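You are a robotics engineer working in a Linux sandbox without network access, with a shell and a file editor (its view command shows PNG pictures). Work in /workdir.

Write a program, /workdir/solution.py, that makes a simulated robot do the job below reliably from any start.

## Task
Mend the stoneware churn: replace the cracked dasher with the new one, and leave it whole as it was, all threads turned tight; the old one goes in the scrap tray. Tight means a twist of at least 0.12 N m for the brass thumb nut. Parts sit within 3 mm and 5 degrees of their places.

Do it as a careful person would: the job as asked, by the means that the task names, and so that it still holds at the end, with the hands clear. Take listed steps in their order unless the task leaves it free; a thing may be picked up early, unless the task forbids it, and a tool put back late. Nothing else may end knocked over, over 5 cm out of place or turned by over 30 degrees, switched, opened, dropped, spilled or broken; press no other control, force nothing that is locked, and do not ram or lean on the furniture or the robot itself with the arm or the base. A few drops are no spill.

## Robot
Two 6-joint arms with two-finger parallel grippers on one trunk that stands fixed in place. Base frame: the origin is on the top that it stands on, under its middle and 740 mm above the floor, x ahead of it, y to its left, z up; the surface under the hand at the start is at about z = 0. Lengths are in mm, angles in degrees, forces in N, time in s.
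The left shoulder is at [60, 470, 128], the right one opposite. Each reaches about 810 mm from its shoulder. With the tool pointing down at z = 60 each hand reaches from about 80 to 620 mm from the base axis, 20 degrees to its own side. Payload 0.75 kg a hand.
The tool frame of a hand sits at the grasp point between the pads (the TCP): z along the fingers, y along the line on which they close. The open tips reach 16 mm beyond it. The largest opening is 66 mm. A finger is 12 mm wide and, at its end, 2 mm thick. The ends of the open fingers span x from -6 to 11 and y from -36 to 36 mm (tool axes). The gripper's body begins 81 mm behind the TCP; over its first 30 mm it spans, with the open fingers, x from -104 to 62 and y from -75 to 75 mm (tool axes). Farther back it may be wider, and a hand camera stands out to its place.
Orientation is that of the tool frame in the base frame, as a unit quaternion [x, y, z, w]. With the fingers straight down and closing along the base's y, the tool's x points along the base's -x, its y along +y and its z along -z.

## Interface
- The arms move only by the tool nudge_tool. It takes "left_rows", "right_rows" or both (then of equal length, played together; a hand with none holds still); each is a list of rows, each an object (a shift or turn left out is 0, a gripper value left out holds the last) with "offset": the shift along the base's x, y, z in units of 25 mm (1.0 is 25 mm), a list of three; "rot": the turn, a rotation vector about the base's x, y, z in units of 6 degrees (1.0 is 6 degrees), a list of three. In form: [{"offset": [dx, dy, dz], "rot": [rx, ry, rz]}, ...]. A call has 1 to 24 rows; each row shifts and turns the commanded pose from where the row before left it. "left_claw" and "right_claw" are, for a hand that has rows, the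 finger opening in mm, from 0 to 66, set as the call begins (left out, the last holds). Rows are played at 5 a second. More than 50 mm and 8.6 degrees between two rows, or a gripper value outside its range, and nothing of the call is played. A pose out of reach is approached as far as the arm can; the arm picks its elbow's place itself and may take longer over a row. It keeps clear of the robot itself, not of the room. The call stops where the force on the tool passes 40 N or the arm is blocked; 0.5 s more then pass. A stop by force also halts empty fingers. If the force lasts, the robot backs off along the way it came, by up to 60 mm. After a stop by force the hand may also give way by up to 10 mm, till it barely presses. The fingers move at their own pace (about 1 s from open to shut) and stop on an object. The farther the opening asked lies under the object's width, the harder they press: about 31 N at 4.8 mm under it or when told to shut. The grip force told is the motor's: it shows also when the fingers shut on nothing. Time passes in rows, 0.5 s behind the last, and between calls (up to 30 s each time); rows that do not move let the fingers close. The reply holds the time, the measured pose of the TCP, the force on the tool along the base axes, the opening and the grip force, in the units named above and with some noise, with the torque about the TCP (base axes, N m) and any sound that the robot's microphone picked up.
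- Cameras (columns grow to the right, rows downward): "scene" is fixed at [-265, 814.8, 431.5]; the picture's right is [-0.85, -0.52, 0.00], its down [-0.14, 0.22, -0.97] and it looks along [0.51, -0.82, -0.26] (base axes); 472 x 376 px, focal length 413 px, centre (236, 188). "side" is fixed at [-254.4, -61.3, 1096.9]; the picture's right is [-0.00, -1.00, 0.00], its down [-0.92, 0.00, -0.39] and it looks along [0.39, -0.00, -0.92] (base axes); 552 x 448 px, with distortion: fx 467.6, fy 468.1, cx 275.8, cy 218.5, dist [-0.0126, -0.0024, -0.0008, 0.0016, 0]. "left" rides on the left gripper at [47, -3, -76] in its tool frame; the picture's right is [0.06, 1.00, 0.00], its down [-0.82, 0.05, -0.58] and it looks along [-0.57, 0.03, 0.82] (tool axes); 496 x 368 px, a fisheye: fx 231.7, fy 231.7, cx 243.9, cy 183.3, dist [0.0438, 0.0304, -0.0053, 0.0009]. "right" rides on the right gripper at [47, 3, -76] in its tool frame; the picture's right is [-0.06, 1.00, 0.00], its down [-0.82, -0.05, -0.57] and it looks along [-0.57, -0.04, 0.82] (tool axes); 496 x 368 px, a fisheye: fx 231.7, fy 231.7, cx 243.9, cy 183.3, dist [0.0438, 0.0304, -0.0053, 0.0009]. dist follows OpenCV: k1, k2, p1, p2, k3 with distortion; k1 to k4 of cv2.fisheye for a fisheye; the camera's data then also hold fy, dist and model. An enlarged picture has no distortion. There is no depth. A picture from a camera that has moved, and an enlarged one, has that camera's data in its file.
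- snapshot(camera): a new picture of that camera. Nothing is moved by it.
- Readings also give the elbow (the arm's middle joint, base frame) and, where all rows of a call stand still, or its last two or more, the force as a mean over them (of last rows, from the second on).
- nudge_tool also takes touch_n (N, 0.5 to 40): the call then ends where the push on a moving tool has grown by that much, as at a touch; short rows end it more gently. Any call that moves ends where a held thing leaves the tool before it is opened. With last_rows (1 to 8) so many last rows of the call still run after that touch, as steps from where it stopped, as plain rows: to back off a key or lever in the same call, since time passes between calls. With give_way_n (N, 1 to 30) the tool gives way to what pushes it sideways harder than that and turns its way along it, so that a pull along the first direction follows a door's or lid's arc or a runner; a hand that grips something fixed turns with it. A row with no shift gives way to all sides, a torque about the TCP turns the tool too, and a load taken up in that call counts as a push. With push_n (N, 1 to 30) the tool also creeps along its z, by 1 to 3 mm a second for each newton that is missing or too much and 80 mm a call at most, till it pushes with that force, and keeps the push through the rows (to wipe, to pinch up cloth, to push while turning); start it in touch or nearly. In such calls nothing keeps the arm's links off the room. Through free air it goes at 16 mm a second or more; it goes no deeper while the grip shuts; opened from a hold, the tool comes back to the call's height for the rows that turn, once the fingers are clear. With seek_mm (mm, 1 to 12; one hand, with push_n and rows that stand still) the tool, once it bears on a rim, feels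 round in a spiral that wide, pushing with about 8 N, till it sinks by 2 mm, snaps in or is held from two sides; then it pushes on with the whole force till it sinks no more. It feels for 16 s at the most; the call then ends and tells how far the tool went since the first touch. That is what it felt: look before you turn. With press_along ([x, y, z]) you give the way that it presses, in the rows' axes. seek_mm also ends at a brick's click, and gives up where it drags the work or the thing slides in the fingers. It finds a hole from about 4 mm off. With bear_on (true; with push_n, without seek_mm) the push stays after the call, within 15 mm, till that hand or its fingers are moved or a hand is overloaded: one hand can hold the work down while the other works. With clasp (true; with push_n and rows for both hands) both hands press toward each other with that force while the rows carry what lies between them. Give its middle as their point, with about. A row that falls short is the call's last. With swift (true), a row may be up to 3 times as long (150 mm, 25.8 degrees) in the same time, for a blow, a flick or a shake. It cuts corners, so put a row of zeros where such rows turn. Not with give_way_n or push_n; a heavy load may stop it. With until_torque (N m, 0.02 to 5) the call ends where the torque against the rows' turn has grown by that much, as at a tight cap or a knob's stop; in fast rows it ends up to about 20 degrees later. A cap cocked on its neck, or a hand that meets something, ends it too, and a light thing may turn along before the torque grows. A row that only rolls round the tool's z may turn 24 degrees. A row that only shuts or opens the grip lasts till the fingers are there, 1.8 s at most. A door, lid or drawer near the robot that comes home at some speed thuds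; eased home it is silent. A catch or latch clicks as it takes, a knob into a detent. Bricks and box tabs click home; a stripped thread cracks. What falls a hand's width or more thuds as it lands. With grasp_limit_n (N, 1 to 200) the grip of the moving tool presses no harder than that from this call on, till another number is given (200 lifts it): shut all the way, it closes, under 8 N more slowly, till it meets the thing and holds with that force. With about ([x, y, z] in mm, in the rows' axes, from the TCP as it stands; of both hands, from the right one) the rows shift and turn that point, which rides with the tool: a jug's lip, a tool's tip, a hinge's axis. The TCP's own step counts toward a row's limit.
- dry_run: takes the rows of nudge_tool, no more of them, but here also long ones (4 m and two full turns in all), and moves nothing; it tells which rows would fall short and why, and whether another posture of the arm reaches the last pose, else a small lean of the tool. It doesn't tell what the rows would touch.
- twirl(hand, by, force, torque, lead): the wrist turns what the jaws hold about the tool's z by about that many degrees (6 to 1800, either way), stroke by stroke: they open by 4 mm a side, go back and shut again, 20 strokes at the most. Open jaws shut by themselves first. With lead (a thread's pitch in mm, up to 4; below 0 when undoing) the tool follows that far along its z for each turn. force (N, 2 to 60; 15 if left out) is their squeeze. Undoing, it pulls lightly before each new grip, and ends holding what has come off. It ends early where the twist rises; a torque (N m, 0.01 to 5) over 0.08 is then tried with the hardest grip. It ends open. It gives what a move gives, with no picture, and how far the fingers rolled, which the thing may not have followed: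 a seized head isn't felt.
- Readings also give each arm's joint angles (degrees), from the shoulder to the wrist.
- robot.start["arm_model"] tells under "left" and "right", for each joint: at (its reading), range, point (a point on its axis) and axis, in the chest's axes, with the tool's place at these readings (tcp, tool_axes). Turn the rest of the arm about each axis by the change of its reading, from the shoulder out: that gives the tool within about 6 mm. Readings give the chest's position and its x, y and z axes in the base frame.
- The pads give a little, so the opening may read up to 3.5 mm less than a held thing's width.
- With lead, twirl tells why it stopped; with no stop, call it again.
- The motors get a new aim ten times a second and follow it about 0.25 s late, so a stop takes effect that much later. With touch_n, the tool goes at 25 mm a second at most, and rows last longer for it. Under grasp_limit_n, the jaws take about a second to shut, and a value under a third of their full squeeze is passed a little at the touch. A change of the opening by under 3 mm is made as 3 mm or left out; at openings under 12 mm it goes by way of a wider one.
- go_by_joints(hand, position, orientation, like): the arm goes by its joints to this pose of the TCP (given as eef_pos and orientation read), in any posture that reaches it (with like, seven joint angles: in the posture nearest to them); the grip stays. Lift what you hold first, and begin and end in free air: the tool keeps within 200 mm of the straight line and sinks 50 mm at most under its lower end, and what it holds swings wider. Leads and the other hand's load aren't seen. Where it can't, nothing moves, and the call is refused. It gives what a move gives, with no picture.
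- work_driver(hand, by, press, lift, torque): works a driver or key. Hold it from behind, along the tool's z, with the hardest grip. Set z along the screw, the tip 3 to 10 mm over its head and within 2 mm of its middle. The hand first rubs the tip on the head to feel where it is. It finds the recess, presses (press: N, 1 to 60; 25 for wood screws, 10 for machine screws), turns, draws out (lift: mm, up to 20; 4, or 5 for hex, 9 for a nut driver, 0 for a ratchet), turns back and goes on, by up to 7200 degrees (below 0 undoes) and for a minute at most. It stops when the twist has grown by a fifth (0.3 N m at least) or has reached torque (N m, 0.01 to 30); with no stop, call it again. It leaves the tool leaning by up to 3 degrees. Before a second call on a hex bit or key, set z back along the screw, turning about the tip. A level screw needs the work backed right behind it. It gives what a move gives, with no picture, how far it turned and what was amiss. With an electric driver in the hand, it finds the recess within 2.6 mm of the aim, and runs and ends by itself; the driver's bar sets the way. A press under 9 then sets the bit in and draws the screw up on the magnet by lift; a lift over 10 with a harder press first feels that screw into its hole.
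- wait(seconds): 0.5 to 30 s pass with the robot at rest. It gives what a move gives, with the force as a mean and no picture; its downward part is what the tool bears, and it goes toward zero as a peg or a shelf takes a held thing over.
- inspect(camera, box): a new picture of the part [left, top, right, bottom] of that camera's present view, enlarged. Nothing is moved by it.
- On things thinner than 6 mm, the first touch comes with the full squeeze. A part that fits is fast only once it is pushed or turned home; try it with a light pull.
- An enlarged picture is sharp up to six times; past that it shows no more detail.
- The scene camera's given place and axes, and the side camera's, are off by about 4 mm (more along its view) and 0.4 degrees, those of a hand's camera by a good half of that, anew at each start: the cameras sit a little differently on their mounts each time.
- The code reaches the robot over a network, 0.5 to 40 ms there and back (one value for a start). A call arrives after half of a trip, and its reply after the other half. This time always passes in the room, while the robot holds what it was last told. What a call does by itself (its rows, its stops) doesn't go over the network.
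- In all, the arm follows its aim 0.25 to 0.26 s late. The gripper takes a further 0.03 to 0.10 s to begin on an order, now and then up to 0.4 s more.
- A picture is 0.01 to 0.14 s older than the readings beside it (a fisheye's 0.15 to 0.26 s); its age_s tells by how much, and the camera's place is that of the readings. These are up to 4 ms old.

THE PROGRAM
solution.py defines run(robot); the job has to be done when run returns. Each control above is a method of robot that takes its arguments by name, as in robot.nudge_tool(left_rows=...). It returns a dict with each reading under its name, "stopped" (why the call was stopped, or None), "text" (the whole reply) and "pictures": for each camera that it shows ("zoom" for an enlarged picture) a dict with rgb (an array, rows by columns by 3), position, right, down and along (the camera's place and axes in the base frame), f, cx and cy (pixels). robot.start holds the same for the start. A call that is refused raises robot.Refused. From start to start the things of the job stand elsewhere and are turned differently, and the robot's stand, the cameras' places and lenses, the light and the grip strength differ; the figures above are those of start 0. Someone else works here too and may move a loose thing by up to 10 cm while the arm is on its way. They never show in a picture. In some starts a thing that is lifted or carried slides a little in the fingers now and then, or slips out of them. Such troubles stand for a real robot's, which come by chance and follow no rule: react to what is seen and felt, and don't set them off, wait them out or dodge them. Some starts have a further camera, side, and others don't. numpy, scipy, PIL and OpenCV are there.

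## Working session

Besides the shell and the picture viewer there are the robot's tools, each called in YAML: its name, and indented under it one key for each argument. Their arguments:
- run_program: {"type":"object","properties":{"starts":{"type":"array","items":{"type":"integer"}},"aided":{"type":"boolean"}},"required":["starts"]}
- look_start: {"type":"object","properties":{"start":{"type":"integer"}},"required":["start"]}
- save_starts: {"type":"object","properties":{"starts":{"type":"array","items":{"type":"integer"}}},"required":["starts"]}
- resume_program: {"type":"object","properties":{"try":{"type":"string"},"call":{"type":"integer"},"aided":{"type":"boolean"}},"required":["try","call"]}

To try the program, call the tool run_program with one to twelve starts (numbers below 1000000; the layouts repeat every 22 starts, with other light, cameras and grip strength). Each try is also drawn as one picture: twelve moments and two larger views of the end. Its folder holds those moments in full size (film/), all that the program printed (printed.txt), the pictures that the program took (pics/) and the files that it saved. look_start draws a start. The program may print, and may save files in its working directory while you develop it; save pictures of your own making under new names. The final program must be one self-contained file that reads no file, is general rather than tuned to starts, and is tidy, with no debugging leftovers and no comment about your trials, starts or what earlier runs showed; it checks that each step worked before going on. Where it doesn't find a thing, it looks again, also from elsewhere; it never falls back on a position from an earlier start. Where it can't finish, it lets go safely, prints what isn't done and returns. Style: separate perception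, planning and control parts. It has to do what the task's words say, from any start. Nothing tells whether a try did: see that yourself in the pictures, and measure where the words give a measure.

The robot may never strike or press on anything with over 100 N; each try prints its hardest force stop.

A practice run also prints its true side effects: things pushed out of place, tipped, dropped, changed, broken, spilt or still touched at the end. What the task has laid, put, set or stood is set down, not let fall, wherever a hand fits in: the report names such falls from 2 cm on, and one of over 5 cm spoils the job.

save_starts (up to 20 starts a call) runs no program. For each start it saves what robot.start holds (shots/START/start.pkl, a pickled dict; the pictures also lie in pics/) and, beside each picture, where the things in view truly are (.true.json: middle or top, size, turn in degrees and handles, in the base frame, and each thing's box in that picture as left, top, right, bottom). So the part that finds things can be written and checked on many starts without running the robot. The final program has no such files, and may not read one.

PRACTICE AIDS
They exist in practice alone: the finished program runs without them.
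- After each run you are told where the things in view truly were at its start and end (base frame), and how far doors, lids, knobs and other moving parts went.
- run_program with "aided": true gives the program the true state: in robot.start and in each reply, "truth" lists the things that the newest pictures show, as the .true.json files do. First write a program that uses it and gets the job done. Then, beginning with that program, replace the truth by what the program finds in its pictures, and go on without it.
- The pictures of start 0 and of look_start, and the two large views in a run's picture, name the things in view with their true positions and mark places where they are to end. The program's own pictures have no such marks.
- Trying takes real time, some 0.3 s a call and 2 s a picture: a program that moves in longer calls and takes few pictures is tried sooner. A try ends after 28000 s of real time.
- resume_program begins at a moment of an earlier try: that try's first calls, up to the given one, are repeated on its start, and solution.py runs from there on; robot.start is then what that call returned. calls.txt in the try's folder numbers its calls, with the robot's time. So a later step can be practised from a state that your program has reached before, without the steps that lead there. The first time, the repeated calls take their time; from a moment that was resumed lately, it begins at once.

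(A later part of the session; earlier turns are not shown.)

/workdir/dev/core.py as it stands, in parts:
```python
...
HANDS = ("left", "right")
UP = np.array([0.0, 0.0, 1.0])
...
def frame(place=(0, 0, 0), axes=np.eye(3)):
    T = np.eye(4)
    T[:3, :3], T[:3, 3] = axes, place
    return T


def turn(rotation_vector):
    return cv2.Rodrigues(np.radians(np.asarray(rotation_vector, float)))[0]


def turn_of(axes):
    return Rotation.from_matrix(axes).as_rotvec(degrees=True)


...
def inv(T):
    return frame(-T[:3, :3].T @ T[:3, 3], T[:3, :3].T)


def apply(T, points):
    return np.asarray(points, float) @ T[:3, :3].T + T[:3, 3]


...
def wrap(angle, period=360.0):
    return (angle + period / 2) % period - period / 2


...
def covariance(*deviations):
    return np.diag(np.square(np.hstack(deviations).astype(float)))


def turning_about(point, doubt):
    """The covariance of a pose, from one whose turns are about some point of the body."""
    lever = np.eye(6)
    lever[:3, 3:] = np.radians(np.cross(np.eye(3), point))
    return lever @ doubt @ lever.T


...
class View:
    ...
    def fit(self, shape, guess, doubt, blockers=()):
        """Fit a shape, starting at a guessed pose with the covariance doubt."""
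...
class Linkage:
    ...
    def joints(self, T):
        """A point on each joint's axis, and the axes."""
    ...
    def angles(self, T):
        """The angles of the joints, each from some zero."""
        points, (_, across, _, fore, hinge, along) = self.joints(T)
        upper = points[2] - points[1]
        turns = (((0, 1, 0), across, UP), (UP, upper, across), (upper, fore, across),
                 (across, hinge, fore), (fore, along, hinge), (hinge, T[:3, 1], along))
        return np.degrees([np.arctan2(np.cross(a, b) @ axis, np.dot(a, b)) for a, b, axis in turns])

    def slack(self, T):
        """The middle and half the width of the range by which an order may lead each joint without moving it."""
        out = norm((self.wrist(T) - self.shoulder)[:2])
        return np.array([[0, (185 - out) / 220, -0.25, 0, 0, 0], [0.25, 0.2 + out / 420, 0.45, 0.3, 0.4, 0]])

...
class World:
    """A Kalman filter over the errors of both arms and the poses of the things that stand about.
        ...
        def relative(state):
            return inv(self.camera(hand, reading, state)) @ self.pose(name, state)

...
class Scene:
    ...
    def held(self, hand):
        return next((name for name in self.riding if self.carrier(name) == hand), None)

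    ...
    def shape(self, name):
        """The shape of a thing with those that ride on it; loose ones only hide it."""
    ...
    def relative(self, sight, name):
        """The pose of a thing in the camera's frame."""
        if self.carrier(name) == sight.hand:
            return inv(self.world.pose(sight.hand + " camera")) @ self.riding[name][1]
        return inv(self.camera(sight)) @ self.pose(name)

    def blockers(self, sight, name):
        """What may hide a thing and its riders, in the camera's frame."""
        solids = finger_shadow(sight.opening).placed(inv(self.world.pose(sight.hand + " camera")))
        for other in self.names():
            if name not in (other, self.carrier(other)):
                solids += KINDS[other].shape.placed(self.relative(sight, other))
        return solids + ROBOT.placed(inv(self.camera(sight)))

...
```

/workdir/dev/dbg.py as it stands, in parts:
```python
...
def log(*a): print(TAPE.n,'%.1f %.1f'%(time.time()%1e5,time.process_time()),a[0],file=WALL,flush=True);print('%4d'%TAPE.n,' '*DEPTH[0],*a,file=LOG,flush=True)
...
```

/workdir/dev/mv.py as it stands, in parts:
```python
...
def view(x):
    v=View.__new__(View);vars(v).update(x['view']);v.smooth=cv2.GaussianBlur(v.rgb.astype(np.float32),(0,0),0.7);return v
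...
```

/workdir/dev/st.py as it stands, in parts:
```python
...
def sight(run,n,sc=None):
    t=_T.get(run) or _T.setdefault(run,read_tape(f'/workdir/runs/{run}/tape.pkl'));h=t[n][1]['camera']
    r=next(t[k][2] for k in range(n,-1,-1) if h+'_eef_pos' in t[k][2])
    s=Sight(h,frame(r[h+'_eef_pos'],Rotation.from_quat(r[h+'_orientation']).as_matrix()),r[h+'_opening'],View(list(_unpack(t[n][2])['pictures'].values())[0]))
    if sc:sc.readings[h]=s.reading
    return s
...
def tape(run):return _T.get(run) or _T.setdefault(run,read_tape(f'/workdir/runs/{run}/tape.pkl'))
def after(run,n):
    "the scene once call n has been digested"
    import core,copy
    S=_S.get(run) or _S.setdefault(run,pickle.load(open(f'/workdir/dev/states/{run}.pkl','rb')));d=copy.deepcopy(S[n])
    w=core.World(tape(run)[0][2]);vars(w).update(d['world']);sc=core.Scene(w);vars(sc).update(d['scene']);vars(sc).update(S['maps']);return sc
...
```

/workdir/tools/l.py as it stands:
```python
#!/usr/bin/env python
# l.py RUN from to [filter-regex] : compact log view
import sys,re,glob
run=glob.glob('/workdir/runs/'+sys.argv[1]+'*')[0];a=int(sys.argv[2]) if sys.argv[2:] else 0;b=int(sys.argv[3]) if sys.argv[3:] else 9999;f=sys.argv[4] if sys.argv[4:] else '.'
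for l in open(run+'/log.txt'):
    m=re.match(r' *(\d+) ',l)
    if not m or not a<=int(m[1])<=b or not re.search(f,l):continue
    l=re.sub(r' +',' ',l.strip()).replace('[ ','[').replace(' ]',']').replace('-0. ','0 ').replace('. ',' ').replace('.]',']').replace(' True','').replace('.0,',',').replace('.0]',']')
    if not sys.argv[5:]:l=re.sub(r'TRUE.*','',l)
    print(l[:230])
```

```bash
cd /workdir/dev; export OMP_NUM_THREADS=1 OPENBLAS_NUM_THREADS=1; python ov.py 023_start23:168,172,294,316; python ../tools/l.py 023_start23 176 212 '>|#|!' 1| cut -c1-210
```

```text
176  r s3.0 <[380 52.2 88.2]|-116 t30.1> [1 0 4] gap 4.8 [-0.5 0.7] lag 0.0 push -2
177  r s3.0 <[380.6 53.7 87.4]|-116 t30.9> [5 5 10] gap 4.1 [-1 -0.9] lag 2.3 push 4
177 > let_go right old dasher
178  r relax <[380.7 53.8 87.3]|-116 t30.9> F [1 2 -1] Tz 0.01 op 19.6
179  r let_go <[366.9 25.2 135.7]|-116 t30.4> F [8 13 1] Tz -0.07 op 41.6
180 # observe old dasher False m 0.39 s 0.95 <[381.1 52.2 0]|-105 t0.0> d [0 0 0 0 0 0] TRUE(179) [387, 59] z[0, 111] yaw -96.0 tilt 0
180 # observe old dasher m 0.83 s 0.98 <[384.6 59.6 -0]|-96 t0.2> d [0.5 0.5 0 0 0 -0.2] TRUE(179) [387, 59] z[0, 111] yaw -96.0 tilt 0
180 # find old dasher m 0.83 s 0.98 <[384.6 59.6 -0]|-96 t0.2> d [-8.1 1.5 0 -0.1 -0.2 9.2] TRUE(179) [387, 59] z[0, 111] yaw -96.0 tilt 0
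180 > bring old dasher tray
180 > take_hold right old dasher <[385.7 61.5 86.7]|-122 t20.0>
181  r travel <[371.8 39 151.3]|-121 t19.9> F [-10 -18 -6] Tz 0.01 op 41.6
182 # observe old dasher m 0.81 s 1.00 <[385.9 60 -0]|-96 t0.2> d [-0.6 1.3 0 0 0 -0.1] TRUE(181) [387, 59] z[0, 111] yaw -96.0 tilt 0
183  r s25.0 <[380.6 51.3 128.4]|-121 t20.8> [-10 -17 -4] gap 43.4 [-1.3 -2.1] lag 0.0 push -3
184  r s25.0 <[384.3 57.7 107.6]|-122 t20.9> [-5 -7 1] gap 21.4 [-1.1 -2] lag 3.0 push -1
185  r pause <[384.4 57.9 107.6]|-122 t20.9> F [-4 -8 2] Tz 0.01 op 41.6
186 # observe old dasher m 0.83 s 0.95 <[386.8 60.6 -0]|-96 t0.3> d [-0.7 0.8 0 0 0 -0.1] TRUE(185) [387, 59] z[0, 111] yaw -96.0 tilt 0
187  r s12.4 <[385.9 60.7 92.1]|-122 t20.6> [-9 -16 -1] gap 6.0 [0.9 0.1] lag 0.0 push -1
188  r s5.0 <[388.6 63.7 87.8]|-121 t20.9> [-11 -17 -2] gap 0.7 [-0.7 -1.3] lag 0.0 push -0
189  r s0.0 <[388.9 62.2 87.4]|-122 t20.6> [-9 -16 -2] gap 0.6 [-1.1 0.2] lag 0.0 push -2
190  r relax <[388.3 62 88.1]|-122 t20.4> F [5 9 2] Tz -0.03 op 19.6
190 > lift right old dasher
191  r s4.0 <[387.8 61.3 87.6]|-122 t20.0> [-3 -3 -4] gap 45.4 [0.5 0.7] lag 4.4 push -5
192  r s4.0 <[387.8 61.4 94.2]|-122 t19.9> [-7 -12 -5] gap 38.8 [0.5 0.6] lag 0.0 push -4
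193  r s22.0 <[387.6 60.4 109.7]|-121 t19.4> [-5 -8 -6] gap 43.4 [0.8 1.6] lag 6.6 push -3
194  r s22.0 <[388.7 62 135.5]|-122 t20.3> [-12 -21 -6] gap 17.5 [-0.3 0] lag 0.0 push -2
195  r pause <[388.8 62.2 135.8]|-122 t20.3> F [-13 -20 -7] Tz -0.02 op 19.6
196 # measure old dasher m 0.88 s 0.72 <[388 60 47.5]|-99 t0.9> d [0.4 0.8 -0.2 -0.2 -0.4 -3.1] off <[32.6 0.4 82.1]|-24 t21.1> TRUE(195) [388, 58] z[48, 159] yaw -99.0 tilt 0
196 > set_down right old dasher <[223.7 -188.7 4]|95 t0.0> tray
196 > regard right tray <[224 -187.8 222.3]|-123 t21.1>
197  r travel <[56.5 -139.7 219.1]|-122 t20.5> F [3 -7 -5] Tz 0.03 op 19.6
198 # find tray m 0.94 s 0.84 <[238.2 -175 0]|95 t0.0> d [12.5 -15.7 0 0 0 -0] TRUE(197) [227, -172] z[0, 35] yaw -85.0 tilt 0
199  r travel <[239.7 -174.2 140.7]|-122 t20.8> F [2 1 5] Tz -0.03 op 19.6
200 # measure old dasher m 0.93 s 0.77 <[240.1 -175.8 43.3]|-100 t0.7> d [-0.1 0.8 -9.1 0.7 0.4 -0.3] off <[35.6 -0.2 90.7]|-24 t20.4> TRUE(199) [236, -176] z[42, 156] yaw -101.0 tilt 1
201  r s23.6 <[238.7 -173.2 115.6]|-122 t20.6> [0 1 5] gap 14.2 [0.3 -0.3] lag 0.0 push -1
202  r s8.5 <[240 -173.8 105.3]|-122 t20.3> [1 1 5] gap 3.9 [-0.9 0.2] lag 0.0 push -1
203  r s3.0 <[238.7 -173.8 101]|-123 t20.2> [2 0 7] gap 4.6 [0.3 0.3] lag 0.0 push 1
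204  r s3.0 <[239.7 -172.5 100.5]|-122 t20.6> [-1 -2 12] gap 4.1 [-0.7 -1] lag 2.5 push 6
204 > let_go right old dasher
205  r relax <[239.7 -172.3 100.4]|-122 t20.6> F [-2 -1 1] Tz -0.06 op 19.6
206  r let_go <[226.9 -191.2 151.7]|-122 t19.5> F [1 1 -8] Tz 0.03 op 41.6
207 # observe old dasher m 0.81 s 1.00 <[239 -175.2 4]|-100 t0.1> d [1.2 -0.5 0 0 -0.1 0.3] TRUE(206) [236, -175] z[4, 115] yaw -100.0 tilt 0
207 > attempt step new dasher
207 > bring new dasher churn
208  r travel <[327.9 -445.5 328.8]|-175 t0.4> F [-8 0 -9] Tz -0.05 op 65.6
208 > take_hold left new dasher <[43.7 -142.5 86.7]|88 t20.0>
210  l travel <[44.6 -118.4 149.7]|89 t19.7> F [1 16 -3] Tz 0.03 op 42.4
211 # observe new dasher False m 0.13 s 1.00 <[43.8 -140.8 0]|136 t0.1> d [0 0 0 0 0 0] TRUE(210) [-11, -164] z[0, 111] yaw 46.0 tilt 0
211 # observe new dasher m 0.92 s 0.65 <[-16.7 -167.9 0]|135 t0.0> d [-0.4 -0.2 0 0 0 -0.1] TRUE(210) [-11, -164] z[0, 111] yaw 46.0 tilt 0
211 # find new dasher m 0.92 s 0.65 <[-16.7 -167.9 0]|135 t0.0> d [25.2 61.3 -0.1 -0.1 -0.1 -1.2] TRUE(210) [-11, -164] z[0, 111] yaw 46.0 tilt 0
211 ! take_hold Trouble('the new dasher has moved')
211 ! bring Trouble('the new dasher has moved')
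211 > recover new dasher
211 > withdraw left
212  l relax <[46.2 -118.9 149.9]|88 t19.8> F [0 -10 3] Tz -0.01 op 42.4
```

View /workdir/view/a.png

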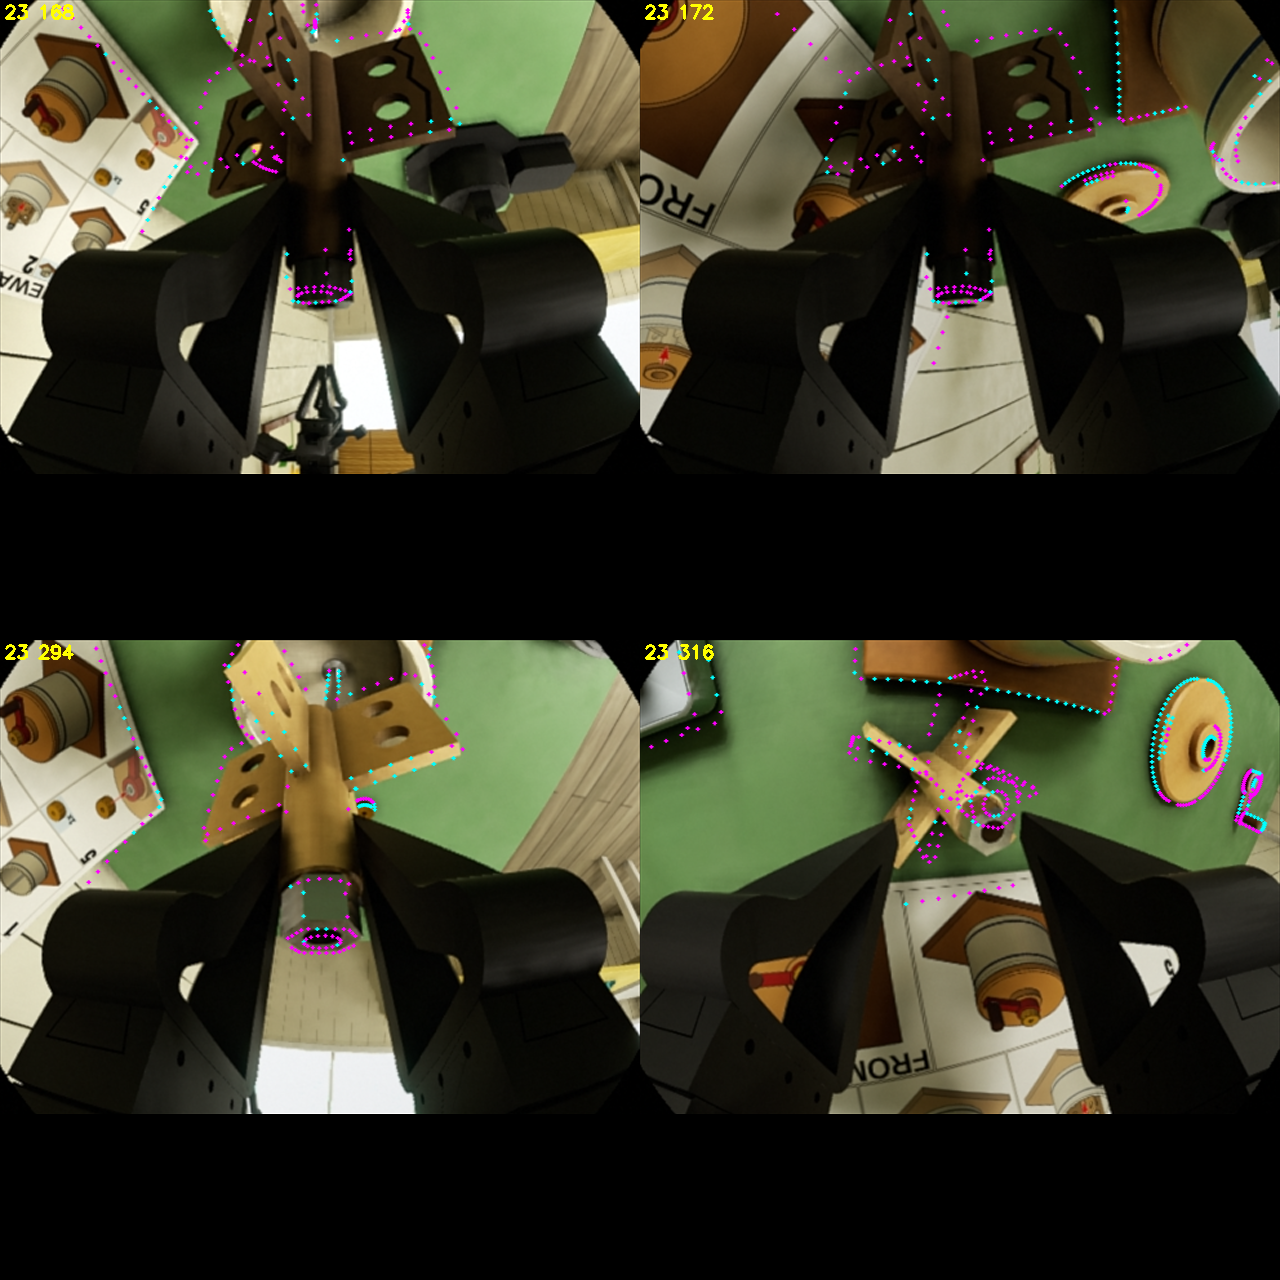

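```bash
cd /workdir/dev; export OMP_NUM_THREADS=1 OPENBLAS_NUM_THREADS=1; cat > t_inn.py <<'EOF'
# t_inn.py RUN: a loose fit of the churn against the filter's belief before and after each picture
import sys,re;from st import *
np.set_printoptions(precision=1,suppress=True,linewidth=200)
run=sys.argv[1];t=tape(run);last={}
ns=[(int(m[1]),m[2]) for l in open(f'/workdir/runs/{run}/log.txt') if (m:=re.match(r' *(\d+) +# observe (.*?) (True|False)',l))]
for n,name in ns:
    sc=after(run,n);sc.loose=getattr(sc,'loose',set());s=sight(run,n,sc);q=sc.world.links[s.hand].angles(s.reading);dq=wrap(q-last.get(s.hand,q));last[s.hand]=q
    b=after(run,n-1)
    if name!='churn' or 'churn' not in b.standing or np.abs(dq[:5]).max()<float(sys.argv[2]):continue
    T1=sc.relative(s,name);T0=b.relative(s,name);top=140*UP
    sc.loose|=set(sc.riding)-{'lid'}
    doubt=turning_about(inv(T1)[:3,3],covariance([2]*3,[.7]*3))
    f=s.view.fit(sc.shape(name),T1,doubt,sc.blockers(s,name));f=s.view.fit(sc.shape(name),f.pose,doubt,sc.blockers(s,name))
    L=np.eye(6);L[:3,3:]=np.radians(np.cross(np.eye(3),-top));sd=np.sqrt(np.diag(L@f.doubt@L.T))
    e=lambda T:np.r_[apply(inv(f.pose)@T,top)-top,turn_of((inv(f.pose)@T)[:3,:3])[:2]]
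    print(n,s.hand[0],(sc.held(s.hand) or '-')[:3],'dq',dq.round().astype(int),'m%.2f s%.2f'%(f.match,f.seen),'before',e(T0),'after',e(T1),'sd',sd[:3])
EOF
python t_inn.py 023_start23 6 | awk '$1<760'
```

```text
34 l - dq [ -2   6  11   4 -14 -68] m0.94 s0.82 before [-0.7  0.7  0.2  0.   0.2] after [ 0.1  0.1  0.2 -0.   0.2] sd [0.2 0.2 0.3]
49 l - dq [  0   0   9   0 -10  -4] m0.96 s0.56 before [ 0.3 -0.4 -0.  -0.1  0.1] after [ 0.1  0.1 -0.  -0.1  0.1] sd [0.2 0.2 0.2]
95 l - dq [ -7  29 -65  -2  39  60] m0.89 s0.75 before [0.3 0.1 0.1 0.3 0. ] after [ 0.1 -0.2  0.   0.2  0. ] sd [0.2 0.2 0.4]
122 l - dq [-77  18 -45   2  34  -2] m0.90 s0.79 before [-0.  -0.3  0.2  0.1 -0. ] after [-0.  -0.1  0.1  0.1  0. ] sd [0.1 0.1 0.2]
149 r - dq [-19  24   4   0 -56  -1] m0.75 s0.73 before [ 0.   4.6 -3.8  0.1 -0.4] after [-0.2  0.1 -0.2 -0.1 -0.1] sd [0.4 0.3 0.3]
238 r new dq [ -7  45 -87 -12  45  23] m0.92 s0.70 before [5.8 2.  0.3 0.  0.6] after [ 1.5 -0.3  0.5  0.1  0.6] sd [0.3 0.6 0.7]
294 r new dq [-21  22 -38  12  25 -39] m0.93 s0.15 before [ 2.6 -0.3 -0.9  0.3 -0.5] after [ 2.6 -0.3 -0.9  0.3 -0.5] sd [0.8 0.5 0.8]
304 l - dq [ 24 -29  12   0  37  -2] m0.90 s1.00 before [ 2.4 -0.   0.4 -0.2  0.2] after [ 0.7  0.3  0.1 -0.2  0.3] sd [0.3 0.3 0.6]
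341 l new dq [-10 -27  13  -1  15  88] m0.93 s0.71 before [-0.1 -0.8  0.   0.   0.1] after [ 0.1 -0.2  0.1  0.1  0.1] sd [0.3 0.3 0.5]
371 l - dq [  0   0  18   0 -18 -45] m0.85 s0.71 before [-0.3  0.  -0.8  0.   0.3] after [ 0.2 -0.1 -0.3  0.1  0.2] sd [0.2 0.2 0.2]
391 l lid dq [-16  24 -65   0  42  32] m0.87 s0.50 before [ 2.6 -0.8 -0.1  0.4  0.5] after [ 1.1 -0.9 -0.3  0.4  0.5] sd [0.3 0.5 0.5]
483 l lid dq [ -2   8 -12   7  13  -1] m0.83 s0.55 before [ 0.9 -1.  -0.3  0.1  0.5] after [ 1.  -0.9 -0.3  0.1  0.5] sd [0.4 0.7 0.8]
511 l - dq [-20 -14  26  -4 -11 -21] m0.98 s0.68 before [ 0.2 -0.1  0.9  0.1  0.1] after [ 0.4 -0.5  0.8  0.1  0.1] sd [0.4 0.3 1. ]
531 l cra dq [-76   7 -50   0  43  74] m0.91 s0.73 before [-0.   0.1  0.3  0.1  0.2] after [ 0.1 -0.   0.2  0.1  0.1] sd [0.2 0.2 0.4]
726 l nut dq [-10  20 -65   1  45  41] m0.87 s0.73 before [-0.2  0.8  0.6 -0.6 -0.3] after [-0.2  0.6  0.6 -0.6 -0.3] sd [0.2 0.2 0.5]
```

```bash
cd /workdir/dev; export OMP_NUM_THREADS=1 OPENBLAS_NUM_THREADS=1; python t_inn.py 023_start26 6 | awk '$1<760'; echo; python t_inn.py 022_start31 6; echo; python t_inn.py 022_start37 6 | awk '$1<400'
```

```text
33 r - dq [-30  45 -36   0 -13 -70] m0.89 s0.82 before [-0.5 -0.2 -1.1 -0.1  0.3] after [ 0.1  0.1 -0.1 -0.1  0.1] sd [0.2 0.2 0.3]
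50 r - dq [  0  -1  11   0 -11   1] m0.87 s0.59 before [-0.1 -0.  -0.3 -0.  -0. ] after [-0.   0.  -0.1 -0.  -0. ] sd [0.2 0.3 0.2]
98 r - dq [ 40   2 -28  -1  26 -34] m0.94 s0.73 before [ 0.4  0.5  0.5  0.2 -0.1] after [-0.  -0.1  0.3  0.2 -0.1] sd [0.2 0.2 0.3]
122 r - dq [ -4  26 -60   6  31  67] m0.94 s0.77 before [-0.1 -0.6 -0.  -0.2 -0.1] after [-0.1  0.  -0.  -0.1 -0. ] sd [0.2 0.1 0.2]
149 r - dq [ 79  18 -38   0  20  14] m0.81 s0.80 before [-1.1 -0.8 -0.1  0.2 -0.3] after [-0.8 -0.4 -0.2  0.2 -0.3] sd [0.3 0.3 0.3]
196 r new dq [-29  47 -90   0  43  82] m0.91 s0.59 before [ 0.4  0.8  0.  -0.4  0.1] after [ 0.3  0.5 -0.2 -0.4  0.1] sd [0.3 0.3 0.7]
354 r - dq [  0  -6  23   0 -19   0] m0.77 s0.78 before [ 0.2  0.3 -1.  -0.   0.2] after [ 0.3  0.1 -0.4 -0.   0.2] sd [0.2 0.2 0.3]
375 r lid dq [ 58  23 -72   0  49  -7] m0.90 s0.63 before [-0.8  0.5 -0.6  0.5 -0.7] after [-1.  -0.2 -0.1  0.4 -0.6] sd [0.3 0.6 0.6]
464 r lid dq [ -2 -16  31   2 -20  -1] m0.83 s0.49 before [-1.1 -0.1  0.1  0.5 -0.4] after [-0.8 -0.5  0.2  0.5 -0.4] sd [0.4 0.9 1. ]
487 r - dq [ 22  15 -18  -1   8  21] m0.93 s0.52 before [ 0.5 -1.   1.4 -0.1  0.1] after [ 0.1 -0.7  1.4 -0.   0.1] sd [0.6 0.3 0.9]
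507 r cra dq [  2  24 -74  -1  50 115] m0.87 s0.72 before [ 0.3  0.4  0.3 -0.2  0.6] after [ 0.4  0.2  0.  -0.2  0.5] sd [0.2 0.2 0.5]
599 r - dq [ -2 -22  34   4 -35  -9] m0.96 s0.65 before [ 0.4 -0.1 -0.7 -0.1  0.1] after [ 0.2  0.1 -0.4 -0.1  0.1] sd [0.3 0.2 0.3]
613 r cra dq [  4  12 -15  -4  26  31] m0.83 s0.66 before [ 0.   0.   0.1 -0.  -0. ] after [ 0.   0.   0.1 -0.  -0. ] sd [0.3 0.2 0.4]
629 r - dq [ -2  10 -18   0   8  -2] m0.91 s0.76 before [ 0.8  0.4 -0.  -0.3  0.4] after [ 0.5  0.3 -0.  -0.3  0.4] sd [0.2 0.2 0.3]
663 r nut dq [ 40   1 -41   0  40 -45] m0.90 s0.71 before [ 0.7  0.4  0.4 -0.3  0.5] after [ 0.4  0.2  0.2 -0.2  0.5] sd [0.2 0.2 0.4]

34 l - dq [ -1  13  -2   0  -8 -74] m0.98 s0.83 before [ 1.7  0.6  0.8  0.  -0.1] after [-0.   0.1  0.2 -0.1 -0. ] sd [0.2 0.2 0.3]
49 l - dq [  0  -1  12   0 -11   4] m0.85 s0.61 before [ 0.4 -0.1  0.  -0.1 -0. ] after [ 0.1  0.  -0.  -0.1  0. ] sd [0.2 0.2 0.2]
96 l - dq [ 10  33 -71  -1  38 -36] m0.84 s0.69 before [-1.2  0.  -0.4 -0.  -0.1] after [-0.1 -0.1 -0.1  0.  -0.1] sd [0.2 0.2 0.3]
119 l - dq [-58  34 -70   1  43  -1] m0.95 s0.80 before [ 0.5 -0.1  0.7  0.1 -0.1] after [-0.  -0.1  0.1  0.1 -0.1] sd [0.1 0.1 0.2]
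145 r - dq [-22  19   5   0 -34  -1] m0.85 s0.82 before [-1.   1.4 -0.9 -0.3 -0.7] after [-0.9  0.4 -0.4 -0.2 -0.5] sd [0.3 0.3 0.3]
191 r new dq [-26  30 -69  10  42  59] m0.95 s0.62 before [-0.7 -0.4  0.4 -0.4 -0.2] after [-0.3  0.3  0.3 -0.2 -0.2] sd [0.3 0.4 0.8]
220 r - dq [ -1  -4  23   1 -18 -95] m0.83 s0.56 before [-0.5  0.3 -0.6  0.   0.1] after [-0.   0.  -0.2 -0.   0.1] sd [0.2 0.2 0.2]
240 l lid dq [-37   7 -40   1  34  26] m0.84 s0.58 before [ 5.   0.1  0.9 -0.5  0.1] after [ 0.4  0.5  0.2 -0.5  0.2] sd [0.3 0.6 0.6]
263 l - dq [ 18  20 -25   0   4 -28] m0.90 s0.81 before [-1.   1.2 -0.6 -0.4  0.1] after [ 0.   0.3 -0.2 -0.4  0.1] sd [0.1 0.2 0.2]
283 l cra dq [-57  25 -76   0  51  29] m0.86 s0.66 before [-0.3  0.7 -0.2 -0.6 -0.3] after [-0.2  0.6 -0.2 -0.5 -0.3] sd [0.2 0.2 0.5]
306 l - dq [ 0 -3  9  1 -8  2] m0.81 s0.67 before [ 0.4 -0.4  0.3 -0.1 -0.1] after [ 0.1  0.   0.2 -0.1 -0. ] sd [0.2 0.2 0.3]
326 l nut dq [ 10  30 -83   0  54 -44] m0.89 s0.76 before [ 0.   0.6  0.2 -0.4  0.2] after [ 0.1  0.3  0.  -0.4  0.2] sd [0.2 0.2 0.5]
360 l - dq [  0  -2  13   0 -12   6] m0.98 s0.58 before [-0.  -0.3  0.1 -0.2  0.1] after [-0.   0.1  0.1 -0.1  0. ] sd [0.3 0.2 0.2]
366 l - dq [  0   1 -10   0   9 143] m0.93 s0.83 before [ 0.3  0.4  0.3 -0.4  0.1] after [ 0.2  0.2  0.2 -0.3  0.1] sd [0.2 0.2 0.3]
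380 l - dq [  0  -1  14   0 -12   7] m0.95 s0.59 before [ 0.6  0.1 -0.2  0.1  0.1] after [ 0.1 -0.  -0.1  0.1  0.1] sd [0.3 0.2 0.2]
386 l - dq [  0   2 -11   1  10 143] m0.93 s0.82 before [ 0.3  0.7 -0.2 -0.3 -0.1] after [ 0.   0.3 -0.2 -0.3 -0. ] sd [0.2 0.2 0.3]
398 l - dq [  0  -1  12   0 -11   6] m0.92 s0.59 before [ 0.   0.1 -0.2  0.1  0. ] after [-0.1  0.  -0.1  0.1 -0. ] sd [0.3 0.2 0.2]
404 l - dq [  0   2 -11   1   9 143] m0.91 s0.82 before [-0.1  0.6  0.2 -0.3  0.2] after [ 0.1  0.3  0.2 -0.3  0.2] sd [0.2 0.2 0.3]
417 l - dq [  0  -2  12   0 -11   6] m0.93 s0.59 before [ 0.5 -0.2  0.   0.1 -0.1] after [-0.   0.   0.   0.1 -0.1] sd [0.3 0.2 0.2]
423 l - dq [  0   2 -11   1  10 143] m0.95 s0.82 before [-0.2  0.4 -0.1 -0.4  0.2] after [ 0.1  0.2  0.  -0.3  0.1] sd [0.2 0.2 0.3]
439 l - dq [  0  -1  13   0 -11   7] m0.95 s0.61 before [ 2.5 -2.2 -0.3  0.  -0. ] after [-0.   0.1 -0.1 -0.  -0. ] sd [0.2 0.2 0.2]
445 l - dq [  0   2 -10   1   9 143] m0.93 s0.82 before [-0.2  0.3  0.3 -0.2 -0.1] after [-0.1  0.2  0.2 -0.2 -0. ] sd [0.2 0.2 0.3]

33 r - dq [ -3   5  12   1 -16 -73] m0.92 s0.78 before [-0.7  0.1  0.5  0.3  0.2] after [ 0.1 -0.1  0.2  0.1  0.1] sd [0.2 0.2 0.3]
48 r - dq [  0   1   8   0 -10   2] m0.91 s0.57 before [ 0.1  0.7  0.  -0.   0.1] after [ 0.1  0.  -0.  -0.   0.1] sd [0.3 0.2 0.2]
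96 r - dq [ -3  30 -56   1  26 -36] m0.88 s0.69 before [ 0.1 -0.2  0.  -0.2  0.5] after [ 0.5  0.1  0.2 -0.2  0.5] sd [0.2 0.2 0.3]
120 r - dq [-34  20 -46   1  31  -1] m0.80 s0.75 before [-0.1  0.2  0.   0.   0.2] after [0.1 0.  0.1 0.  0.2] sd [0.2 0.2 0.2]
145 r - dq [ 35  13 -28   0   5 -18] m0.65 s0.67 before [ 0.9  0.1  0.2 -0.   0.4] after [0.6 0.  0.1 0.  0.3] sd [0.2 0.2 0.2]
221 r new dq [-39 -13 -10   9  27 -59] m0.93 s0.79 before [ 0.1  1.9 -2.1 -0.2  0.2] after [ 0.7  1.5 -1.8 -0.2  0.2] sd [0.3 0.4 0.5]
257 r new dq [ 29 -54  63   0 -13   7] m0.91 s0.88 before [-0.  -0.9 -0.1  0.4  0.5] after [ 0.6 -0.7  0.2  0.3  0.4] sd [0.4 0.4 0.5]
282 r - dq [-12  32 -13   2 -16 -16] m0.78 s0.60 before [ 0.8  0.1 -1.   0.   0.5] after [ 0.5 -0.1 -0.4  0.   0.4] sd [0.2 0.2 0.2]
301 r lid dq [ 58   0 -32  -1  34 -39] m0.89 s0.59 before [ 1.6 -1.3  0.8  0.2  0.5] after [ 1.3 -0.7  0.2  0.3  0.5] sd [0.3 0.7 0.7]
324 r - dq [-24  17 -16   0  -1  21] m0.83 s0.82 before [ 1.1 -0.1  0.1 -0.   0.4] after [ 0.5  0.1  0.2 -0.   0.4] sd [0.2 0.2 0.3]
343 r cra dq [-34   9 -52   0  43  11] m0.88 s0.73 before [ 0.5 -0.3  0.2  0.1  0.4] after [ 0.6 -0.   0.4  0.1  0.3] sd [0.2 0.2 0.4]
370 r - dq [  0  -3 -15  -1  19  34] m0.85 s1.00 before [-0.1  1.2 -0.5 -0.3 -0.1] after [ 0.1  0.4 -0.4 -0.2 -0.1] sd [0.3 0.3 0.6]
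372 r - dq [  0   4  13   0 -17   0] m0.88 s0.83 before [-0.4  0.4 -0.1 -0.1 -0. ] after [-0.   0.2 -0.1 -0.1 -0. ] sd [0.2 0.2 0.3]
393 r nut dq [ -2  24 -67   0  44  -3] m0.87 s0.75 before [-0.3 -0.2  0.5 -0.1 -0.3] after [-0.3  0.1  0.2 -0.1 -0.2] sd [0.2 0.2 0.5]
```

```bash
cd /workdir/dev; export OMP_NUM_THREADS=1 OPENBLAS_NUM_THREADS=1; cat > t_kp.py <<'EOF'
# t_kp.py RUN a b: joint torque against lead
import sys;from st import *
run=sys.argv[1];a,b=int(sys.argv[2]),int(sys.argv[3])
t=tape(run);st=t[0][2];W=World(st)
rd=lambda r,h:frame(r[h+'_eef_pos'],Rotation.from_quat(r[h+'_orientation']).as_matrix())
O={h:rd(st,h) for h in HANDS};D=[]
np.set_printoptions(precision=2,suppress=True,linewidth=220)
for n,(name,kw,r) in enumerate(t[:b]):
    h=None
    if name=='go_by_joints':O[kw['hand']]=frame(kw['position'],Rotation.from_quat(kw['orientation']).as_matrix())
    if name=='nudge_tool' and 'refused' not in r:
        h='left' if 'left_rows' in kw else 'right'
        for row in kw[h+'_rows']:O[h]=frame(O[h][:3,3]+25*np.array(row['offset']),turn(6*np.array(row['rot']))@O[h][:3,:3])
        if r['stopped']:O[h]=rd(r,h)
        L=W.links[h];R=rd(r,h);P,A=L.joints(R)
        tau=[ax@(np.cross((R[:3,3]-p)/1000,r[h+'_force'])+r[h+'_wrist_torque']) for p,ax in zip(P,A)]
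        if n>=a:D.append((wrap(L.angles(O[h])-L.angles(R))-L.slack(R)[0],tau))
D=np.array(D);print('hand',W.links['left'].hand)
for j in range(6):
    x,y=D[:,0,j],D[:,1,j];k=np.polyfit(x,y,1);print(j,'Nm/deg %.2f off %.2f corr %.2f'%(*k,np.corrcoef(x,y)[0,1]),'lead',np.percentile(x,[5,25,75,95]))
EOF
python t_kp.py 023_start26 190 600;python t_kp.py 023_start23 330 980
```

```text
hand 199.80513006447566
0 Nm/deg -1.14 off 0.07 corr -0.47 lead [-0.36 -0.17  0.05  0.22]
1 Nm/deg -0.47 off -0.19 corr -0.21 lead [-1.52 -1.17  0.59  1.24]
2 Nm/deg -4.70 off -0.72 corr -0.71 lead [-0.82 -0.27  0.38  0.77]
3 Nm/deg -0.32 off 0.05 corr -0.42 lead [-0.37 -0.17  0.25  0.47]
4 Nm/deg 1.21 off -0.74 corr 0.26 lead [-0.73 -0.37  0.29  0.65]
5 Nm/deg -0.04 off -0.01 corr -0.31 lead [-0.57 -0.28  0.04  0.41]
hand 199.8114611331972
0 Nm/deg -1.53 off 0.04 corr -0.65 lead [-0.2  -0.05  0.11  0.3 ]
1 Nm/deg -2.00 off -0.48 corr -0.75 lead [-1.23 -0.78  0.84  1.34]
2 Nm/deg -4.78 off -1.32 corr -0.84 lead [-0.84 -0.45  0.36  0.58]
3 Nm/deg -0.43 off -0.03 corr -0.51 lead [-0.5  -0.29  0.05  0.33]
4 Nm/deg -0.18 off -0.55 corr -0.08 lead [-0.49 -0.22  0.43  1.  ]
5 Nm/deg -0.03 off 0.00 corr -0.27 lead [-0.29 -0.08  0.3   0.59]
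```

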